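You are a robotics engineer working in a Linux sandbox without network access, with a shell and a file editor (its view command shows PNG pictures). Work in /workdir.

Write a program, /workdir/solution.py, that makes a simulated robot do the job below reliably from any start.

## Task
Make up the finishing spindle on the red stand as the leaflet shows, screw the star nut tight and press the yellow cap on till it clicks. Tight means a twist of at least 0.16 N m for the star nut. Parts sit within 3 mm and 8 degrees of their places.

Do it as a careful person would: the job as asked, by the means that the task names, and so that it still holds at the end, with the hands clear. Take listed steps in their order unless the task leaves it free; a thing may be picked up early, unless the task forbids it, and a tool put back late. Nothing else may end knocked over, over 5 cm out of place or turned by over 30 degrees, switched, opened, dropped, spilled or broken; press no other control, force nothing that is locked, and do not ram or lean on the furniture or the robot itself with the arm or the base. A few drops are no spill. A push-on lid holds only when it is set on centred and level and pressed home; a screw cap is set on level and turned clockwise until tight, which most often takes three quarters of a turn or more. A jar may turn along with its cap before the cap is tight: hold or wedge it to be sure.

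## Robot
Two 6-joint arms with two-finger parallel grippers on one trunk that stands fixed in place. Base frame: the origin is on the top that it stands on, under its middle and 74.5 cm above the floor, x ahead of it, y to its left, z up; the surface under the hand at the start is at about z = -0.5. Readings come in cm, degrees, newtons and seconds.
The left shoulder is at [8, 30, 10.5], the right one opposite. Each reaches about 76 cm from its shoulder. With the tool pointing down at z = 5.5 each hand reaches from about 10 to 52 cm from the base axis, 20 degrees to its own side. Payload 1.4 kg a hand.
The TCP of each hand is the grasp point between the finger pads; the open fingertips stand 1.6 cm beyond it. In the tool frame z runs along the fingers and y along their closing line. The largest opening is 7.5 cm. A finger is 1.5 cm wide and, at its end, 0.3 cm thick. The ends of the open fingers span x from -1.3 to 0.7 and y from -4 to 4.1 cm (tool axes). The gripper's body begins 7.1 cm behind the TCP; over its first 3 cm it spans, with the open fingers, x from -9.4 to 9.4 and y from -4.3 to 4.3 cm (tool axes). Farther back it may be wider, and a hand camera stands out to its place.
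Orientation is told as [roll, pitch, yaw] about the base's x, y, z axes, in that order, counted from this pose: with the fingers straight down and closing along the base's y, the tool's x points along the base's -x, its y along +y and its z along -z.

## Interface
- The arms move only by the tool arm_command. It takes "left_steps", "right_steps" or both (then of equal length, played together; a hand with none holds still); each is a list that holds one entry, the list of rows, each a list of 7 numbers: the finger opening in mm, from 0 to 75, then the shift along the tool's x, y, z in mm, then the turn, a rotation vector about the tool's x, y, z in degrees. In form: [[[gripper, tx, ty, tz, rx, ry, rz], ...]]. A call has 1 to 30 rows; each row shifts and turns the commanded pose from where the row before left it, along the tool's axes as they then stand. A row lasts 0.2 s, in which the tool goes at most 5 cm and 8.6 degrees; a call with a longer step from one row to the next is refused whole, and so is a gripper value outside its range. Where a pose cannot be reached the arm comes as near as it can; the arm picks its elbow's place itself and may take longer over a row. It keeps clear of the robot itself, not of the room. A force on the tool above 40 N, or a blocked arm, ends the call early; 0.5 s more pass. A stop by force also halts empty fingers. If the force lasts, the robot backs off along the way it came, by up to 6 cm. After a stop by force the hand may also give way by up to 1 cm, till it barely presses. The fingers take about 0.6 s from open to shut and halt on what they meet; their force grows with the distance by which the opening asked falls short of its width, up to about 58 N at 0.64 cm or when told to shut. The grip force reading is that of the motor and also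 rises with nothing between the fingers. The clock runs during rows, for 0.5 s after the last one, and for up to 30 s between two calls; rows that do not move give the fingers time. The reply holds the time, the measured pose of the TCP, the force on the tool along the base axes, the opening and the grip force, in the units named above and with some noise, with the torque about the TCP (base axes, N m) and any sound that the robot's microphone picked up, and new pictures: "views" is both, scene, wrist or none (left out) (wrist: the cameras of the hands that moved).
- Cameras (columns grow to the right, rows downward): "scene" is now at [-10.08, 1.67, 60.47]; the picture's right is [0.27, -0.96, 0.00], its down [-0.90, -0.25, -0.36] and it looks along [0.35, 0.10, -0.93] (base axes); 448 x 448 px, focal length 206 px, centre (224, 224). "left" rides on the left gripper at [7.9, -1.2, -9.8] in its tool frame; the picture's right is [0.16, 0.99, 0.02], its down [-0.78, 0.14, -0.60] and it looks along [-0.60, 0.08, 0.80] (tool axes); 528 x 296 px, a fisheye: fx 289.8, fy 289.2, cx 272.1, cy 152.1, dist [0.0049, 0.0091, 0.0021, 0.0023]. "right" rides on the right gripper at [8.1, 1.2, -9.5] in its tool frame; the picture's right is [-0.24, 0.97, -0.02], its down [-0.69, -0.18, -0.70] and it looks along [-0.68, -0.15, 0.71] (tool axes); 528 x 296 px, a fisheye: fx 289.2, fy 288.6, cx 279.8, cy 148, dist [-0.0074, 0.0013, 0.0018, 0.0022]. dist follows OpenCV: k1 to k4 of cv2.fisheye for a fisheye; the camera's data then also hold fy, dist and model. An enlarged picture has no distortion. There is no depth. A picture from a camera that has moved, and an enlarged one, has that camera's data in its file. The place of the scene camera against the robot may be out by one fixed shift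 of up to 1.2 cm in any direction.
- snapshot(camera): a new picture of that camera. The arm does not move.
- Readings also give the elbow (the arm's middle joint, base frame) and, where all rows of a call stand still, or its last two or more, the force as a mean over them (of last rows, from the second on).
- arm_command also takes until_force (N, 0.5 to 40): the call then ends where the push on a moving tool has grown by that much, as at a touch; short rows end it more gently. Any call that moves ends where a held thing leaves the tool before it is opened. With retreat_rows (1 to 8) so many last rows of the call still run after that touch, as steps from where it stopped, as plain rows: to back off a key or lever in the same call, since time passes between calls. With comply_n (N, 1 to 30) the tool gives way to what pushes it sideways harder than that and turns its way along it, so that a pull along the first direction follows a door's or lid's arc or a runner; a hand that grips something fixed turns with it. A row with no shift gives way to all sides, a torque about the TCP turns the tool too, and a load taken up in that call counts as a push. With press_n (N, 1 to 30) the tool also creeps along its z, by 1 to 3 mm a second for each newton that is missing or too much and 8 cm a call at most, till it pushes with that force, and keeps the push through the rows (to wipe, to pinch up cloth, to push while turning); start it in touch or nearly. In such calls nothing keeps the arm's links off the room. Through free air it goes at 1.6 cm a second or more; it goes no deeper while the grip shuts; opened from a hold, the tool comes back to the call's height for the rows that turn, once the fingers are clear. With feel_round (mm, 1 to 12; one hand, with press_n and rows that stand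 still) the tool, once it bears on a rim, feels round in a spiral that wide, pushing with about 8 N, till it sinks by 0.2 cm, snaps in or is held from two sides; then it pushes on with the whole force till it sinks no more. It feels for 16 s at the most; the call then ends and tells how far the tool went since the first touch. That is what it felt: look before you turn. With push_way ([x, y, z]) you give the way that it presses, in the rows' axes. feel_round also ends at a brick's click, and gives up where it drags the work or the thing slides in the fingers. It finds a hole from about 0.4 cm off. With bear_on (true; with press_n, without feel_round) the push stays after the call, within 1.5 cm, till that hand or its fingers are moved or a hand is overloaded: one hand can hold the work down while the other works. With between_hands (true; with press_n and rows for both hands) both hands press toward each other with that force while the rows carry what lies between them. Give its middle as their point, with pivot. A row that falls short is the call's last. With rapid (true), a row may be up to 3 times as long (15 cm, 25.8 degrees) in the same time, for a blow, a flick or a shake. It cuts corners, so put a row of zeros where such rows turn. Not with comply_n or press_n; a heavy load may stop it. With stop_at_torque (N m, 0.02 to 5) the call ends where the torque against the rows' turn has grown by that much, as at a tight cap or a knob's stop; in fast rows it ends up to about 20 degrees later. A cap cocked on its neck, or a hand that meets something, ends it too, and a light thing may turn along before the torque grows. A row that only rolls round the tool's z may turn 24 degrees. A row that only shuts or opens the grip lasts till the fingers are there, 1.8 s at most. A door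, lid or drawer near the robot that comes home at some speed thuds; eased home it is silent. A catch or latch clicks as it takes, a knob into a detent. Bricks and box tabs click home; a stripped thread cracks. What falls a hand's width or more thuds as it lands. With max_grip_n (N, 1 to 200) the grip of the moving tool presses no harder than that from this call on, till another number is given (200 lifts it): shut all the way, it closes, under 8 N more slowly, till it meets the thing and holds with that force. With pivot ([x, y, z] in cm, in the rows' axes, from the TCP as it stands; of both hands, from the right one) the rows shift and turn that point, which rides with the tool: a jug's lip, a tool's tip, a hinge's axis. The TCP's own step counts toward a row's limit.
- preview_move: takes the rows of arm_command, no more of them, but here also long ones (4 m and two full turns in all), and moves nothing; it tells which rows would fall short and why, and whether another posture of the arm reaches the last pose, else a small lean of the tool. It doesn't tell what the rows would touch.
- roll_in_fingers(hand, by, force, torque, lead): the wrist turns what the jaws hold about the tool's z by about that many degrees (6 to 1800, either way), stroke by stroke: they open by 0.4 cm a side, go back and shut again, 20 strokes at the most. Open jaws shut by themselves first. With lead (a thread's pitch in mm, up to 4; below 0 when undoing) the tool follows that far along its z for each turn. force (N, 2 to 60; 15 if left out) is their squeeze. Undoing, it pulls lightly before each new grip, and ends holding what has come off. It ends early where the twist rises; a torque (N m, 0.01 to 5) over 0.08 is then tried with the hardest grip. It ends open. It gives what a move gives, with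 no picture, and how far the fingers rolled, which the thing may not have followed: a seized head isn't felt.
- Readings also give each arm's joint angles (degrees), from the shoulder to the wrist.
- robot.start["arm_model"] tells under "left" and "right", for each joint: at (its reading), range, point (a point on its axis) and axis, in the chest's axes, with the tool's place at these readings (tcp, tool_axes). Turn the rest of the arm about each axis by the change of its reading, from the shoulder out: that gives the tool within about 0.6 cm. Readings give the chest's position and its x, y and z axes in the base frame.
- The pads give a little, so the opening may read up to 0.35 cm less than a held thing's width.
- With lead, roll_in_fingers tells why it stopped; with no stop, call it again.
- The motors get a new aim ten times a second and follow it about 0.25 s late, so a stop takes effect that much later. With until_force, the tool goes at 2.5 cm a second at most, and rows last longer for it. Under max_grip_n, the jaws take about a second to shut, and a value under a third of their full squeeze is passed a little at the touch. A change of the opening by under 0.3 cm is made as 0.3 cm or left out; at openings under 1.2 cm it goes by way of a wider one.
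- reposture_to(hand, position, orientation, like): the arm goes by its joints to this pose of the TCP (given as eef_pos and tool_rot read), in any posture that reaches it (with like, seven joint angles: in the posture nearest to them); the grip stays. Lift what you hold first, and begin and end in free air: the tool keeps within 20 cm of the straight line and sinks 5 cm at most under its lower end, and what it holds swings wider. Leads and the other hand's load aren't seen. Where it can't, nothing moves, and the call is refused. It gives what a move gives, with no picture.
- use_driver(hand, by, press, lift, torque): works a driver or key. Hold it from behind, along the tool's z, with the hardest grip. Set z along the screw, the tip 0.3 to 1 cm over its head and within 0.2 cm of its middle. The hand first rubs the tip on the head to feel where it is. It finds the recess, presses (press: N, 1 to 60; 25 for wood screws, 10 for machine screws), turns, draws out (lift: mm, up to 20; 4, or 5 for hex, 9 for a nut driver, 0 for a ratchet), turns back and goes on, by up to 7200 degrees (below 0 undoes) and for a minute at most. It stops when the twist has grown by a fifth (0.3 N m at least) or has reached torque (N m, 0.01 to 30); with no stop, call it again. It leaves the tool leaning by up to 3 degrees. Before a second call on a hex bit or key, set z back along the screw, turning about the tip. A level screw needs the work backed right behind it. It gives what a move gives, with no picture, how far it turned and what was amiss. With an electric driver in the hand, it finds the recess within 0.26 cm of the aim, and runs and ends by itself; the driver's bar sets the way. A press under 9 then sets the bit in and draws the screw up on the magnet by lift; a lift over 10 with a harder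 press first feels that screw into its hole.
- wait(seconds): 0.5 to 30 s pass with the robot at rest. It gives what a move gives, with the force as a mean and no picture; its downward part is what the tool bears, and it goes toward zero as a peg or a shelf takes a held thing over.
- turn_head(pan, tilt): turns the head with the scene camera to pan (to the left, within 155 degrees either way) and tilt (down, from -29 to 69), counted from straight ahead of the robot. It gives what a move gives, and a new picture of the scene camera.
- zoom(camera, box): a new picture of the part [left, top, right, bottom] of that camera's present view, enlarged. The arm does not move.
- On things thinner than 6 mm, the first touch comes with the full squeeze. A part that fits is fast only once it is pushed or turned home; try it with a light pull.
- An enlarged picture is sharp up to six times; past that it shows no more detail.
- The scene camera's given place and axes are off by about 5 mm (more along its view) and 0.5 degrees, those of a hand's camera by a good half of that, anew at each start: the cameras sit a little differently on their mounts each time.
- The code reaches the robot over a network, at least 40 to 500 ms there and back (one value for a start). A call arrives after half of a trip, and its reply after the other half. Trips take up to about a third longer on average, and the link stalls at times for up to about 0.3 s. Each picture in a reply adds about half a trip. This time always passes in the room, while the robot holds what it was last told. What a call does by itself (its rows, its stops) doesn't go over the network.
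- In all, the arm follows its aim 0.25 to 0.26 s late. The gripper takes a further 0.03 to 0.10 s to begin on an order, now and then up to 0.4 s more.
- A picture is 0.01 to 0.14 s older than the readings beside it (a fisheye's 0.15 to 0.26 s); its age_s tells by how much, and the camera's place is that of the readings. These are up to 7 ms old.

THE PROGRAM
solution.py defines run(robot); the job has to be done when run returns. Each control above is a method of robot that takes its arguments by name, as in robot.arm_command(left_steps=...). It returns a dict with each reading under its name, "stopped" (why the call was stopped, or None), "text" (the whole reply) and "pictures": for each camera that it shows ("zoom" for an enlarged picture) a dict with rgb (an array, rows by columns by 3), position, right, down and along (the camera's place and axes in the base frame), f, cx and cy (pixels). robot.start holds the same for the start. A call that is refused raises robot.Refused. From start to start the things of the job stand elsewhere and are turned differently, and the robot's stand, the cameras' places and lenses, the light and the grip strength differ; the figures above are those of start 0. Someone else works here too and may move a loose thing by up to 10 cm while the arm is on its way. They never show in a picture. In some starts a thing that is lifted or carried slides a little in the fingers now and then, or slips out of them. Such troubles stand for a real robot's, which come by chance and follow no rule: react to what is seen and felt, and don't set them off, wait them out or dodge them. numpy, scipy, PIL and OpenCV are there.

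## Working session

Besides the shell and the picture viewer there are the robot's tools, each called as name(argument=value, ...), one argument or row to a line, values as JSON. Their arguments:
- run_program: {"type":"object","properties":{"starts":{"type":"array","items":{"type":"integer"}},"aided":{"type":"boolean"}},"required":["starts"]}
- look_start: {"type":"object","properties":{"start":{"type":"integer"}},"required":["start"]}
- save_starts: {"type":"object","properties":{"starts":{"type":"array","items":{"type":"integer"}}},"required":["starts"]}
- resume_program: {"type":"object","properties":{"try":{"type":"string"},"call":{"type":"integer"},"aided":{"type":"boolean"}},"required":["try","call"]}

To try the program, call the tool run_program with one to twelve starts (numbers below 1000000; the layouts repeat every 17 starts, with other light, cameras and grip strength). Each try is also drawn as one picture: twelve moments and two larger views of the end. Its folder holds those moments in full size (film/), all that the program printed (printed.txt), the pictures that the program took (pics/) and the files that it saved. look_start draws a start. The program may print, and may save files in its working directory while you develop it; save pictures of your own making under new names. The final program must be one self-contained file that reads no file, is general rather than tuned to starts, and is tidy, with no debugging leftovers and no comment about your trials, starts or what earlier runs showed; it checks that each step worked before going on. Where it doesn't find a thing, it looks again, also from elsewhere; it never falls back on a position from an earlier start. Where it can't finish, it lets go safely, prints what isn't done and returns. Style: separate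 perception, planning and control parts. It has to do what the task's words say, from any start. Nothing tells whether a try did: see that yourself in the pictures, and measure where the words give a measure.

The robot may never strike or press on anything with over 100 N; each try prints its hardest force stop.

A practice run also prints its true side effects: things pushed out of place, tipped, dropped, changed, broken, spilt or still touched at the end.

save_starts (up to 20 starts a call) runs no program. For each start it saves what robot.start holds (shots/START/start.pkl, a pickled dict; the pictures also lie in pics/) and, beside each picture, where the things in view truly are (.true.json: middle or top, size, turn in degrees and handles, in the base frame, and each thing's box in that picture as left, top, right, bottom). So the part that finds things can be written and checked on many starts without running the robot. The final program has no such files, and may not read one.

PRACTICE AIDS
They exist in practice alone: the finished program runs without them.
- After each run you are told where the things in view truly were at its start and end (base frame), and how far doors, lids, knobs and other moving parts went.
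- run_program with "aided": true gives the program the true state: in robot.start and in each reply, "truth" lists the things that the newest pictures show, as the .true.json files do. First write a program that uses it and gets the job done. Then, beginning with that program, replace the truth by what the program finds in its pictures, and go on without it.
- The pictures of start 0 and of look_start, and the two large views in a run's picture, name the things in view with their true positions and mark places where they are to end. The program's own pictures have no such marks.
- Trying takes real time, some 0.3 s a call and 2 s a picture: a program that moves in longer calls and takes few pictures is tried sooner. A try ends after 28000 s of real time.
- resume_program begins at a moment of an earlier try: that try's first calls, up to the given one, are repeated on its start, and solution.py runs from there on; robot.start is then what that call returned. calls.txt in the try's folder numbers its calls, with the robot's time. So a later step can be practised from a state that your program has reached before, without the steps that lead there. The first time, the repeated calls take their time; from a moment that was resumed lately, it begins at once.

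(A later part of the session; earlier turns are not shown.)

run_program(
  starts=[9],
  aided=true,
)

```text
start 9: the program ran to its end; ended at 216 s after 411 calls; force stops 0; side effects: none; picture: runs/036_start9/film.png
truly, at the start (base frame, cm): spindle flange middle [20.0, -13.8, -0.3], turned 158.0 degrees; scouring drum middle [46.6, -49.6, 1.1], turned 24.0 degrees; short spacer middle [10.5, -1.3, -0.1], turned 58.0 degrees; bristle wheel middle [30.2, 22.8, 1.1], turned 109.0 degrees; long spacer middle [37.9, 1.4, 0.3], turned -139.0 degrees; calico mop middle [32.5, -35.7, 1.1], turned 45.0 degrees; spindle flange middle [16.8, -26.3, -0.3], turned 66.0 degrees; star nut middle [23.8, 11.1, 0.2], turned -109.0 degrees; thread cap middle [23.8, 5.7, 0.2], turned 7.0 degrees; spindle leaflet middle [53.8, 5.8, 12.5], turned -90.0 degrees; burnishing wax tin middle [66.9, -45.7, 2.3], turned -101.0 degrees
truly, at the end (base frame, cm): spindle flange middle [20.0, -13.8, -0.3], turned 158.0 degrees; scouring drum middle [46.6, -49.6, 1.1], turned 24.0 degrees; short spacer middle [10.5, -1.3, -0.1], turned 58.0 degrees; bristle wheel middle [30.2, 22.8, 1.1], turned 109.0 degrees; long spacer middle [37.9, 1.4, 0.3], turned -139.0 degrees; calico mop middle [32.5, -35.7, 1.1], turned 45.0 degrees; spindle flange middle [16.8, -26.3, -0.3], turned 66.0 degrees; star nut middle [23.8, 11.1, 0.2], turned -109.0 degrees; spindle leaflet middle [53.8, 5.8, 12.5], turned -90.0 degrees
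```

```bash
cd /workdir && ls && ls dev | head -80 && wc -l dev/[a-j]_*.py && cat dev/build.sh
```

```text
__pycache__
dev
ls.py
ls.sh
mont.py
pics
rel.py
runs
shots
sl
solution.py
start0
a_geometry.py
b_fitting.py
base0.py
build.sh
c_shapes.py
d_arm.py
d_body.py
d_body2.py
d_body3.py
d_cal.py
d_cov.py
d_dims.py
d_dims2.py
d_err.py
d_finger.py
d_hand.py
d_lay.py
d_m.py
d_p1.py
d_p2.py
d_p3.py
d_p4.py
d_p5.py
d_p6.py
d_p7.py
d_r.py
d_s1.py
d_s2.py
d_s3.py
d_stand.py
d_tip.py
d_util.py
e_world.py
ed.py
f_sight.py
f_survey.py
g_planning.py
h_control.py
i_job.py
j_job.py
kin0.py
s1.pkl
tipobs.pkl
x1.py
x2.py
x3.py
x4.py
x5.py
x6.py
x7.py
x_arm.py
x_base.py
z_dev.py
   229 dev/a_geometry.py
   236 dev/b_fitting.py
   121 dev/c_shapes.py
    16 dev/d_arm.py
    16 dev/d_body.py
    17 dev/d_body2.py
     9 dev/d_body3.py
    21 dev/d_cal.py
    19 dev/d_cov.py
    39 dev/d_dims.py
    28 dev/d_dims2.py
    29 dev/d_err.py
    42 dev/d_finger.py
    14 dev/d_hand.py
     4 dev/d_lay.py
    15 dev/d_m.py
    24 dev/d_p1.py
    10 dev/d_p2.py
    12 dev/d_p3.py
     5 dev/d_p4.py
     7 dev/d_p5.py
     6 dev/d_p6.py
    13 dev/d_p7.py
    17 dev/d_r.py
    17 dev/d_s1.py
    25 dev/d_s2.py
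    25 dev/d_s3.py
    40 dev/d_stand.py
    34 dev/d_tip.py
    33 dev/d_util.py
   139 dev/e_world.py
    36 dev/f_sight.py
   166 dev/f_survey.py
   277 dev/g_planning.py
   210 dev/h_control.py
   318 dev/i_job.py
   271 dev/j_job.py
  2540 total
#!/bin/sh
# usage: build.sh [harness]  (dev build);  build.sh final
cd /workdir/dev
P="a_*.py b_*.py c_*.py e_*.py f_*.py g_*.py h_*.py i_*.py j_*.py"
if [ "$1" = final ]; then cat $P > ../solution.py; else cat $P z_dev.py $1 > ../solution.py; fi
python -m py_compile ../solution.py
```

```bash
cd /workdir && cat dev/a_geometry.py dev/g_planning.py
```

```text
import copy
import itertools
from contextlib import contextmanager, suppress
from dataclasses import dataclass, field, replace
from operator import itemgetter

import cv2
import numpy as np
from scipy import ndimage
from scipy.sparse.csgraph import shortest_path
from scipy.spatial import ConvexHull
from scipy.spatial.transform import Rotation

# ======================================================================================
# Geometry (cm and degrees, base frame)
# ======================================================================================

UP = np.array([0.0, 0.0, 1.0])
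TOOL_DOWN = np.diag([-1.0, 1.0, -1.0])
HANDS = ("left", "right")


def unit(v):
    return v / np.maximum(np.linalg.norm(v, axis=-1, keepdims=True), 1e-12)


def wrap(angle, period=360.0):
    return (angle + period / 2) % period - period / 2


def turn(axis, degrees):
    """Rotation matrices about the x (0), y (1) or z (2) axis."""
    a = np.radians(np.asarray(degrees, float))
    i, j = (axis + 1) % 3, (axis + 2) % 3
    m = np.zeros(a.shape + (3, 3))
    m[..., axis, axis] = 1
    m[..., i, i] = m[..., j, j] = np.cos(a)
    m[..., j, i] = np.sin(a)
    m[..., i, j] = -np.sin(a)
    return m


def from_rotvec(degrees):
    return cv2.Rodrigues(np.radians(np.asarray(degrees, float)))[0]


def to_rotvec(matrix):
    return Rotation.from_matrix(matrix).as_rotvec(degrees=True)


def angle_between(a, b):
    return float(np.degrees(np.arccos(np.clip(unit(a) @ unit(b), -1, 1))))


def bearing(v):
    return np.degrees(np.arctan2(v[..., 1], v[..., 0]))


def heading(degrees):
    a = np.radians(np.asarray(degrees, float))
    return np.stack([np.cos(a), np.sin(a), np.zeros_like(a)], -1)


@dataclass
class Pose:
    p: np.ndarray
    R: np.ndarray = field(default_factory=lambda: np.eye(3))

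    def __call__(self, points):
        return np.asarray(points) @ self.R.T + self.p

    def __matmul__(self, other):
        return Pose(self(other.p), self.R @ other.R)

    def inverse(self):
        return Pose(-self.R.T @ self.p, self.R.T)

    def shifted(self, shift):
        return Pose(self.p + shift, self.R)

    def turned(self, rotvec, about):
        R = from_rotvec(rotvec)
        return Pose(about + R @ (self.p - about), R @ self.R)

    def towards(self, other, share):
        R = self.R @ from_rotvec(share * to_rotvec(self.R.T @ other.R))
        return Pose(self.p + share * (other.p - self.p), R)

    def steps_to(self, other, length, angle):
        count = 1 + int(max(np.linalg.norm(other.p - self.p) / length,
                            np.linalg.norm(to_rotvec(self.R.T @ other.R)) / angle))
        return [self.towards(other, (i + 1) / count) for i in range(count)]

    @property
    def yaw(self):
        return float(bearing(self.R[:, 0]))

    @property
    def axis(self):
        return self.R[:, 2]


class Kinematics:
    """One arm in closed form. Joints: swing, shoulder, elbow, wrist pitch, wrist yaw, roll."""

    SHOULDER_OUT, SHOULDER_UP = 2.0, 10.5
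    UPPER, FORE, FORE_KINK, WRIST = 26.4, 25.224, 13.76, 7.4
    TCP_FROM_WRIST = np.array([4.4, 0.0, 16.63])

    def __init__(self, hand):
        side = 1 if hand == "left" else -1
        self.base = np.array([6.0, 30.0 * side, 0.0])
        swing = (-173, 148) if hand == "left" else (-148, 173)
        self.low = np.array([swing[0], -88, 18, -88, -88, -118.0])
        self.high = np.array([swing[1], 118, 175, 88, 88, 118.0])

    def joints(self, p, R):
        """Joint angles for tool poses; NaN where the wrist is out of reach."""
        wrist = p - R @ self.TCP_FROM_WRIST - self.base
        swing = bearing(wrist)
        m = turn(2, -swing) @ R
        pitch = np.arctan2(m[..., 0, 2], m[..., 2, 2])
        yaw = np.degrees(np.arcsin(np.clip(-m[..., 1, 2], -1, 1)))
        roll = np.degrees(np.arctan2(m[..., 1, 0], m[..., 1, 1]))
        out = np.hypot(wrist[..., 0], wrist[..., 1]) - self.SHOULDER_OUT - self.WRIST * np.sin(pitch)
        up = wrist[..., 2] - self.SHOULDER_UP - self.WRIST * np.cos(pitch)
        cosine = (out ** 2 + up ** 2 - self.UPPER ** 2 - self.FORE ** 2) / (2 * self.UPPER * self.FORE)
        bend = np.arccos(np.where(np.abs(cosine) <= 1, cosine, np.nan))
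        shoulder = np.degrees(
            np.arctan2(out, up) - np.arctan2(self.FORE * np.sin(bend), self.UPPER + self.FORE * np.cos(bend)))
        elbow = np.degrees(bend) + self.FORE_KINK
        return np.stack([swing, shoulder, elbow, wrap(np.degrees(pitch) - shoulder - elbow), yaw, roll], -1)

    def along(self, poses):
        return self.joints(np.array([pose.p for pose in poses]), np.array([pose.R for pose in poses]))

    def margin(self, q):
        """Degrees left to the nearest joint limit."""
        return np.nan_to_num(np.minimum(q - self.low, self.high - q).min(-1), nan=-90.0)

    def chain(self, q):
        """Shoulder, elbow, wrist pitch joint, wrist centre, TCP and the tool's axes."""
        out = heading(q[..., 0])

        def link(degrees):
            a = np.radians(degrees)[..., None]
            return out * np.sin(a) + UP * np.cos(a)

        pitch = q[..., 1] + q[..., 2] + q[..., 3]
        shoulder = self.base + self.SHOULDER_OUT * out + self.SHOULDER_UP * UP
        elbow = shoulder + self.UPPER * link(q[..., 1])
        knuckle = elbow + self.FORE * link(q[..., 1] + q[..., 2] - self.FORE_KINK)
        wrist = knuckle + self.WRIST * link(pitch)
        R = turn(2, q[..., 0]) @ turn(1, pitch) @ turn(0, q[..., 4]) @ turn(2, q[..., 5])
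        return shoulder, elbow, knuckle, wrist, wrist + R @ self.TCP_FROM_WRIST, R

    def pose(self, q):
        return Pose(*self.chain(q)[4:])

    def torques(self, q, point, force, moment=(0.0, 0.0, 0.0)):
        """Joint torques (N m) with which the hand exerts a force at a point, and a moment."""
        shoulder, elbow, knuckle, wrist, _, R = self.chain(q)
        across = heading(q[0] + 90)
        axes = np.array([UP, across, across, across, unit(np.cross(across, R[:, 2])), R[:, 2]])
        levers = (point - np.array([self.base, shoulder, elbow, knuckle, wrist, wrist])) / 100
        return (axes * (np.cross(levers, force) + moment)).sum(1)


ARMS = {hand: Kinematics(hand) for hand in HANDS}


def hand_axes(azimuth, tilt):
    """Tool axes with a level closing line and the fingers leaning by tilt towards azimuth."""
    return turn(2, azimuth) @ turn(1, -np.asarray(tilt, float)) @ TOOL_DOWN


class View:
    """A picture with its camera."""

    def __init__(self, picture):
        self.rgb = picture["rgb"]
        axes = np.column_stack([picture["right"], picture["down"], picture["along"]])
        u, _, vt = np.linalg.svd(axes)
        self.pose = Pose(np.array(picture["position"], float), u @ vt)
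        self.f = np.array([picture["f"], picture.get("fy", picture["f"])], float)
        self.centre = np.array([picture["cx"], picture["cy"]], float) - 0.5
        self.dist = picture["dist"] if picture.get("model") == "fisheye" else None
        self.size = np.array(self.rgb.shape[1::-1])

    def seen_from(self, pose):
        view = copy.copy(self)
        view.pose = pose
        return view

    def halved(self):
        view = copy.copy(self)
        view.size, view.f, view.centre = self.size // 2, self.f / 2, (self.centre - 0.5) / 2
        view.rgb = cv2.resize(self.rgb, tuple(view.size), interpolation=cv2.INTER_AREA)
        return view

    def _bent(self, angle):
        return angle * (1 + sum(k * angle ** (2 * i + 2) for i, k in enumerate(self.dist)))

    def project(self, points):
        c = (np.asarray(points, float) - self.pose.p) @ self.pose.R
        if self.dist is None:
            return c[..., :2] / np.maximum(c[..., 2:], 1e-3) * self.f + self.centre
        angle = np.arctan2(np.linalg.norm(c[..., :2], axis=-1, keepdims=True), c[..., 2:])
        return unit(c[..., :2]) * self._bent(angle) * self.f + self.centre

    def rays(self, pixels):
        m = (np.asarray(pixels, float) - self.centre) / self.f
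        if self.dist is None:
            return unit(np.concatenate([m, np.ones_like(m[..., :1])], -1)) @ self.pose.R.T
        angle = bent = np.linalg.norm(m, axis=-1, keepdims=True)
        for _ in range(5):
            angle = angle + bent - self._bent(angle)
        return np.concatenate([unit(m) * np.sin(angle), np.cos(angle)], -1) @ self.pose.R.T

    def on_level(self, pixels, z):
        rays = self.rays(pixels)
        return self.pose.p + rays * (z - self.pose.p[2]) / np.minimum(rays[..., 2:], -1e-3)

    def shows(self, pixels, border=0):
        return np.all((pixels >= border) & (pixels <= self.size - 1 - border), axis=-1)

    def pixels_per_cm(self, point):
        return self.f[0] / max((point - self.pose.p) @ self.pose.axis, 1e-3)



# ======================================================================================
# Planning
# ======================================================================================

OPEN = 7.5
FINGERTIP = np.array([0.55, 0.0, 1.58])
HOVER = 2.0
THREADED = -6.0


@dataclass
class Grasp:
    """The tool's pose in a frame at the part's underside: z along the bore, x the way the fingers lean.

    Twist is the bearing, in that frame, of a corner of the part's hexagon.
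    """

    kind: Kind
    scale: float
    tool: Pose
    twist: float = 0.0

    @classmethod
    def leaning(cls, kind, scale, tilt, twist=0.0):
        R = hand_axes(0, tilt)
        return cls(kind, scale, Pose(np.array(kind.fingertip) * scale - R @ FINGERTIP, R), twist)

    @classmethod
    def seen(cls, kind, sighting, tool):
        z = sighting.pose.axis
        x = unit(np.cross(tool.R[:, 1], z))
        frame = Pose(sighting.pose.p, np.column_stack([x, np.cross(z, x), z])).inverse()
        return cls(kind, sighting.scale, frame @ tool, (frame @ sighting.pose).yaw * (kind is NUT))

    @property
    def tilt(self):
        return float(np.degrees(np.arctan2(self.tool.axis[0], -self.tool.axis[2])))

    @property
    def width(self):
        return 2 * self.kind.grip_radius * self.scale

    @property
    def opening(self):
        return min(self.width + 1.8, OPEN)

    def at(self, place, azimuth, pivot=0.0):
        """The tool's pose with the part upright at a place, the hand leant over by pivot about the pads."""
        pads = (self.kind.fingertip[2] + self.kind.height) / 2 * self.scale * UP
        return Pose(place, turn(2, azimuth)) @ self.tool.turned([0, -pivot, 0], pads)

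    def part(self, tool):
        return Sighting(self.kind.shape, tool @ self.tool.inverse() @ Pose(np.zeros(3), turn(2, self.twist)), self.scale)

    def balls(self):
        radius, height = self.kind.radius * self.scale, self.kind.height * self.scale
        size = min(1.1, height / 2)
        rim = self.tool.inverse()(lifted(polygon(radius - size, 14), size))
        return np.column_stack([rim, np.full(len(rim), size)])


def hand_balls(opening, fingertips=True):
    """Balls (x, y, z, radius) that stand for the hand, in the tool frame."""
    half = opening / 2
    side = [(x, half + y, z, r) for x, y, z, r in [(0, 0.7, -2.5, 0.7), (-2.5, 0.5, -1.2, 0.5), (-0.5, 1.1, -4.7, 1.1),
                                                   (-4.5, 1.1, -3.8, 1.1), (-8, 1.1, -5.5, 1.1)]]
    side += [(0, half + 0.2, 0.9, 0.7)] * fingertips + [(-4.4, 6.3 - half, -6.5, 0.8)]
    side += [(x, y, -7.1, 1.3) for x in (-8.3, -6.4, -4.5, -2.6, -0.7) for y in (0.8, 3.1)]
    middle = [(-8.2, 0, -9.4, 1.5), (-4.4, 0, -11, 2.9), (-4.4, 0, -14, 2.9), (1, 0, -11.8, 0.8), (3, 0, -11.6, 1.0),
              (5.5, 0, -11.3, 1.2), (8.8, 1.3, -10.8, 1.9), (8.8, -1.3, -10.8, 1.9)]
    return np.array(side + [(x, -y, z, r) for x, y, z, r in side] + middle)


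def arm_balls(hand, q, in_hand):
    """Centres and radii of the balls of one arm at many joint angles: first its links, then what is in_hand."""
    shoulder, elbow, knuckle, wrist, tcp, R = ARMS[hand].chain(q)
    links = [shoulder + share * (elbow - shoulder) for share in (0, 0.2, 0.4, 0.6, 0.8)]
    links += [elbow + share * (knuckle - elbow) for share in (0, 0.25, 0.5, 0.75, 1)] + [wrist]
    radii = [5.0, 4.0, 3.8, 3.8, 4.0, 5.5, 7.0, 6.0, 4.5, 4.5, 4.0]
    centres = np.concatenate([np.stack(links, -2), tcp[..., None, :] + in_hand[:, :3] @ R.swapaxes(-1, -2)], -2)
    return centres, np.concatenate([radii, in_hand[:, 3]])


def rod_distance(points, a, b):
    share = np.clip(((points - a) * (b - a)).sum(-1) / ((b - a) ** 2).sum(-1), 0, 1)
    return np.linalg.norm(points - a - share[..., None] * (b - a), axis=-1)


def box_distance(points, low, high):
    beyond = np.maximum(np.asarray(low) - points, points - high)
    return np.linalg.norm(np.maximum(beyond, 0), axis=-1) + np.minimum(beyond.max(-1), 0)


def post_distance(points, top, radius):
    out, over = np.linalg.norm(points[..., :2] - top[:2], axis=-1) - radius, points[..., 2] - top[2]
    return np.hypot(np.maximum(out, 0), np.maximum(over, 0)) + np.minimum(np.maximum(out, over), 0)


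class Planner:
    """Plans for one arm, among the known things and beside the other arm at its joint angles."""

    MAST = np.array([[1.0, 0.0, 0.0], [-16.0, 0.0, 61.0]])
    OWN_ROOM = (-3, -1.8, 0.5, 3.5, 100), (-3, 0.4, 0.7, 2.3, 100)

    def __init__(self, world, hand, other_joints=None, target=None):
        self.world, self.hand, self.kin, self.target = world, hand, ARMS[hand], target
        self.other = None
        if other_joints is not None:
            self.other = ARMS[HANDS[hand == "left"]].chain(other_joints)

    def room(self, q, in_hand):
        """The clearance of the arm at each of many joint angles.

        The robot itself keeps clear of its own body, so a doubtful clearance from that counts as tight, not as none.
        """
        world, scale = self.world, self.world.scale
        centres, radii = arm_balls(self.hand, q, in_hand)
        own = rod_distance(centres[..., 11:, :], centres[..., :1, :], centres[..., 5:6, :]) - 4.5 - radii[11:]
        centres, radii = centres[..., 3:, :], radii[3:]
        body = [rod_distance(centres, *self.MAST) - 2.5, post_distance(centres, 4 * UP, 5.5)]
        for kin in ARMS.values():
            body += [post_distance(centres, kin.base + 12 * UP, 4.5),
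                     box_distance(centres - kin.base, [-4, -10.3, 0], [4, 10.3, 2.5])]
        own = np.interp(np.minimum(own.min(-1), (np.min(body, 0) - radii).min(-1)), *self.OWN_ROOM)
        gaps = [centres[..., 2] - world.table,
                post_distance(centres, world.tip, 0.5), post_distance(centres, world.tip - 3.5 * UP, 1.0),
                box_distance(world.stand.inverse()(centres), [-7.5, -7.5, 0], [7.5, 7.5, 1.9]),
                post_distance(centres, world.seat, max([4.0] + [kind.radius for kind in world.stack]))]
        for part in world.loose:
            if part is not self.target:
                gaps.append(post_distance(centres, part.pose.p + part.kind.height * scale * UP, part.kind.radius + 0.3))
        if world.leaflet:
            size = world.leaflet.scale * LEAFLET_SIZE
            gaps.append(box_distance(world.leaflet.pose.inverse()(centres), [-size[0] / 2, 0, -1], size * [0.5, 1, 1]) - 1)
        if self.other:
            shoulder, elbow, _, wrist, tcp, R = self.other
            gaps += [rod_distance(centres, a, b) - radius for a, b, radius in
                     [(shoulder, elbow, 5), (elbow, wrist, 8), (wrist, tcp, 9), (wrist, tcp + R @ [9, 0, -11], 4)]]
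        return np.nan_to_num(np.minimum((np.min(gaps, 0) - radii).min(-1), own), nan=-9.0)

    def strain(self, poses, in_hand):
        """How awkward each tool pose is: zero if roomy and well within reach, infinite if impossible."""
        q = self.kin.along(poses)
        room, margin = self.room(q, in_hand), self.kin.margin(q)
        cost = 2 * np.maximum(2.5 - room, 0) ** 2 + 40 * np.maximum(0.7 - room, 0) + (np.maximum(18 - margin, 0) / 4) ** 2
        cost += (np.maximum(55 - q[:, 2], 0) / 12) ** 2 + (q[:, 4] / 30) ** 2 + (q[:, 5] / 70) ** 2
        return np.where((room > 0.4) & (margin > 3), cost, np.inf)

    def azimuths(self, place, step=10):
        return bearing(place - self.kin.base) + np.arange(-120, 121, step)

    def station(self, swing, radius=26.0, height=31.0, tilt=46.0):
        return Pose(self.kin.base + radius * heading(swing) + height * UP, hand_axes(swing, tilt))

    def route(self, start, goal, in_hand):
        """Joint angles to pass through on the way from start to goal, or None."""
        ends = [self.kin.pose(start), self.kin.pose(goal)]
        vias = [end.shifted(shift) for end in ends for shift in (5 * UP, 12 * UP, -6 * end.axis)]
        vias += [self.station(swing, *where) for swing in (start[0], goal[0])
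                 for where in [(), (16, 30, 42), (38, 32, 52), (26, 14, 20), (38, 14, 25)]]
        nodes = self.kin.along(vias)
        nodes = np.vstack([start, goal, nodes[self.kin.margin(nodes) > 5]])
        limits = np.minimum(self.room(nodes, in_hand) - 0.3, 0.7)
        limits[1], limits[2:] = max(limits[1], -0.3), 0.7
        costs = np.zeros((len(nodes),) * 2)
        for i, j in itertools.combinations(range(len(nodes)), 2):
            length = np.linalg.norm((nodes[j] - nodes[i]) * [1, 1, 1, 0.5, 0.5, 0.3]) + 5
            room = self.room(np.linspace(nodes[i], nodes[j], int(length / 2) + 1), in_hand)
            if room.min() > min(limits[i], limits[j]):
                costs[i, j] = length + 4 * (np.maximum(3 - room, 0) ** 2).sum()
            if (i, j) == (0, 1) and room.min() > min(2.5, room[0] - 0.1, room[-1] - 0.1) and costs[i, j] < length + 60:
                return [goal]
        before = shortest_path(costs, directed=False, indices=1, return_predecessors=True)[1]
        way, node = [], 0
        while before[node] >= 0:
            node = before[node]
            way.append(nodes[node])
        return way or None

    def lowering(self, grasp, azimuth):
        """How to take a part down the shaft: (cost, pivot, height above its seat at which it is let go).

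        The hand's plate stops at the spindle's tip, so for a low seat the hand first leans over about its pads.
        """
        world, balls = self.world, hand_balls(grasp.opening, fingertips=False)
        gaps = np.arange(0.5, 8.1, 0.75)
        threaded = max(world.tip[2] + THREADED - world.seat[2], 0.5)
        upper = [grasp.at(world.tip + HOVER * UP, azimuth), grasp.at(world.seat + threaded * UP, azimuth)]
        entry, best = self.strain(upper, balls).max(), (np.inf, 0.0, 0.0)
        for pivot in [0.0] + [tilt - grasp.tilt for tilt in (50, 56, 62, 66) if grasp.tilt < tilt and threaded > 3]:
            if entry < np.inf:
                poses = [grasp.at(world.seat + gap * UP, azimuth, pivot) for gap in [*gaps[gaps < threaded], threaded]]
                costs = np.maximum.accumulate(self.strain(poses, balls)[::-1])[::-1][:len(gaps)]
                costs = entry + costs / 2 + pivot / 15 + 0.5 * gaps[:len(costs)] ** 2
                best = min(best, (costs.min(), pivot, min(gaps[costs.argmin()], threaded)))
        return best

    def mounting_costs(self, grasp, azimuths):
        if grasp.kind in (NUT, CAP):
            balls = hand_balls(grasp.opening, fingertips=False)
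            places = (self.world.tip + HOVER * UP, self.world.seat + UP)
            return np.max([self.strain([grasp.at(place, a) for a in azimuths], balls) for place in places], 0)
        return np.array([self.lowering(grasp, azimuth)[0] for azimuth in azimuths])

    def mounting(self, grasp):
        """The cost and the hand's azimuth for putting a held part on the spindle."""
        azimuths = self.azimuths(self.world.tip, 15)[3:-3]
        if grasp.kind in WHEELS:
            middle = azimuths.mean()
            azimuths = middle + wrap(self.world.stand.yaw - grasp.twist - middle, 60) + np.array([-60, 0, 60])
        costs = self.mounting_costs(grasp, azimuths)
        return costs.min(), azimuths[costs.argmin()]

    def grasp_cost(self, grasp):
        return ((grasp.tilt - grasp.kind.tilt) / 8) ** 2 + self.mounting(grasp)[0]

    def best_grasp(self, kind):
        """The cost and the grasp for mounting a part that can be taken in any way."""
        grasps = [Grasp.leaning(kind, self.world.scale, tilt) for tilt in range(26, 51, 4)]
        return min(((self.grasp_cost(grasp), grasp) for grasp in grasps), key=itemgetter(0))

    def regrip(self, kind, place):
        """How to take hold of a part on the spindle: (cost, grasp, azimuth). A nut needs room for a sixth of a turn."""
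        azimuths, options = self.azimuths(place), []
        if kind in WHEELS:
            azimuths = azimuths[::6] + wrap(self.world.stand.yaw - azimuths[0], 60)
        for tilt in range(22, 67, 4):
            grasp = Grasp.leaning(kind, self.world.scale, tilt)
            balls = hand_balls(grasp.opening, fingertips=False)
            stations = [(self.world.tip + HOVER * UP, 0), (place, 0)] + [(place, -32), (place, 32)] * (kind is NUT)
            costs = sum(self.strain([grasp.at(at, a + swerve) for a in azimuths], balls) for at, swerve in stations)
            options.append((costs.min() + ((tilt - kind.tilt) / 8) ** 2, grasp, azimuths[costs.argmin()]))
        return min(options, key=itemgetter(0))

    def table_costs(self, grasp, place, azimuths):
        balls = hand_balls(grasp.opening, fingertips=False)
        *low, over, behind = (self.strain([grasp.at(place + z * UP - back * heading(a), a) for a in azimuths], balls)
                              for z, back in [(0, 0), (3, 0), (6.5, 0), (6.5, 5)])
        return np.max([*low, np.minimum(over, behind + 2)], 0)

    def picks(self, part, to_mount=True):
        """Ways to take a part off the table, to mount it or just to move it, best first: (cost, grasp, azimuth)."""
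        azimuths, options = self.azimuths(part.pose.p), []
        if part.kind.six_sided:
            azimuths = azimuths[::6] + wrap(part.pose.yaw - azimuths[0], 60)
        repeats = sum((hand == self.hand) * (np.abs(azimuths - azimuth) < 25) for hand, azimuth in part.approaches)
        for tilt in range(10 if to_mount else -26, 58, 4):
            grasp = Grasp.leaning(part.kind, self.world.scale, tilt)
            costs = self.table_costs(grasp, part.pose.p, azimuths) + 4 * repeats
            if not to_mount:
                costs += ((tilt - 20) / 16) ** 2
            elif costs.min() < np.inf:
                costs += self.grasp_cost(grasp)
            options += [(costs[i], grasp, azimuths[i]) for i in costs.argsort()[:5] if costs[i] < np.inf]
        return sorted(options, key=itemgetter(0))

    def setting_down(self, grasp, place):
        """The cost and the hand's azimuth for putting a held part on the table."""
        azimuths = self.azimuths(place)
        costs = self.table_costs(grasp, place, azimuths)
        return costs.min(), azimuths[costs.argmin()]

    def viewpoints(self, poses, lens, points, in_hand, grasp=None):
        """Those of some tool poses that can be had, first the one from which the hand's camera sees the points best."""
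        costs = self.strain(poses, in_hand) + np.arange(len(poses)) / len(poses)
        for i, pose in enumerate(poses):
            view = lens.seen_from(pose @ lens.pose)
            pixels = view.project(points)
            border = np.minimum(pixels, view.size - pixels).min(1)
            costs[i] += (np.maximum(30 - border, 0) ** 2).mean() / 30
            costs[i] += 60 * np.mean([self.world.hides(point, view.pose.p) for point in points])
            if grasp:
                held = grasp.part(pose).pose.inverse()
                costs[i] += 60 * np.mean(~grasp.kind.shape.visible(held(points), held(view.pose.p)))
        return [poses[i] for i in costs.argsort() if costs[i] < np.inf]
```

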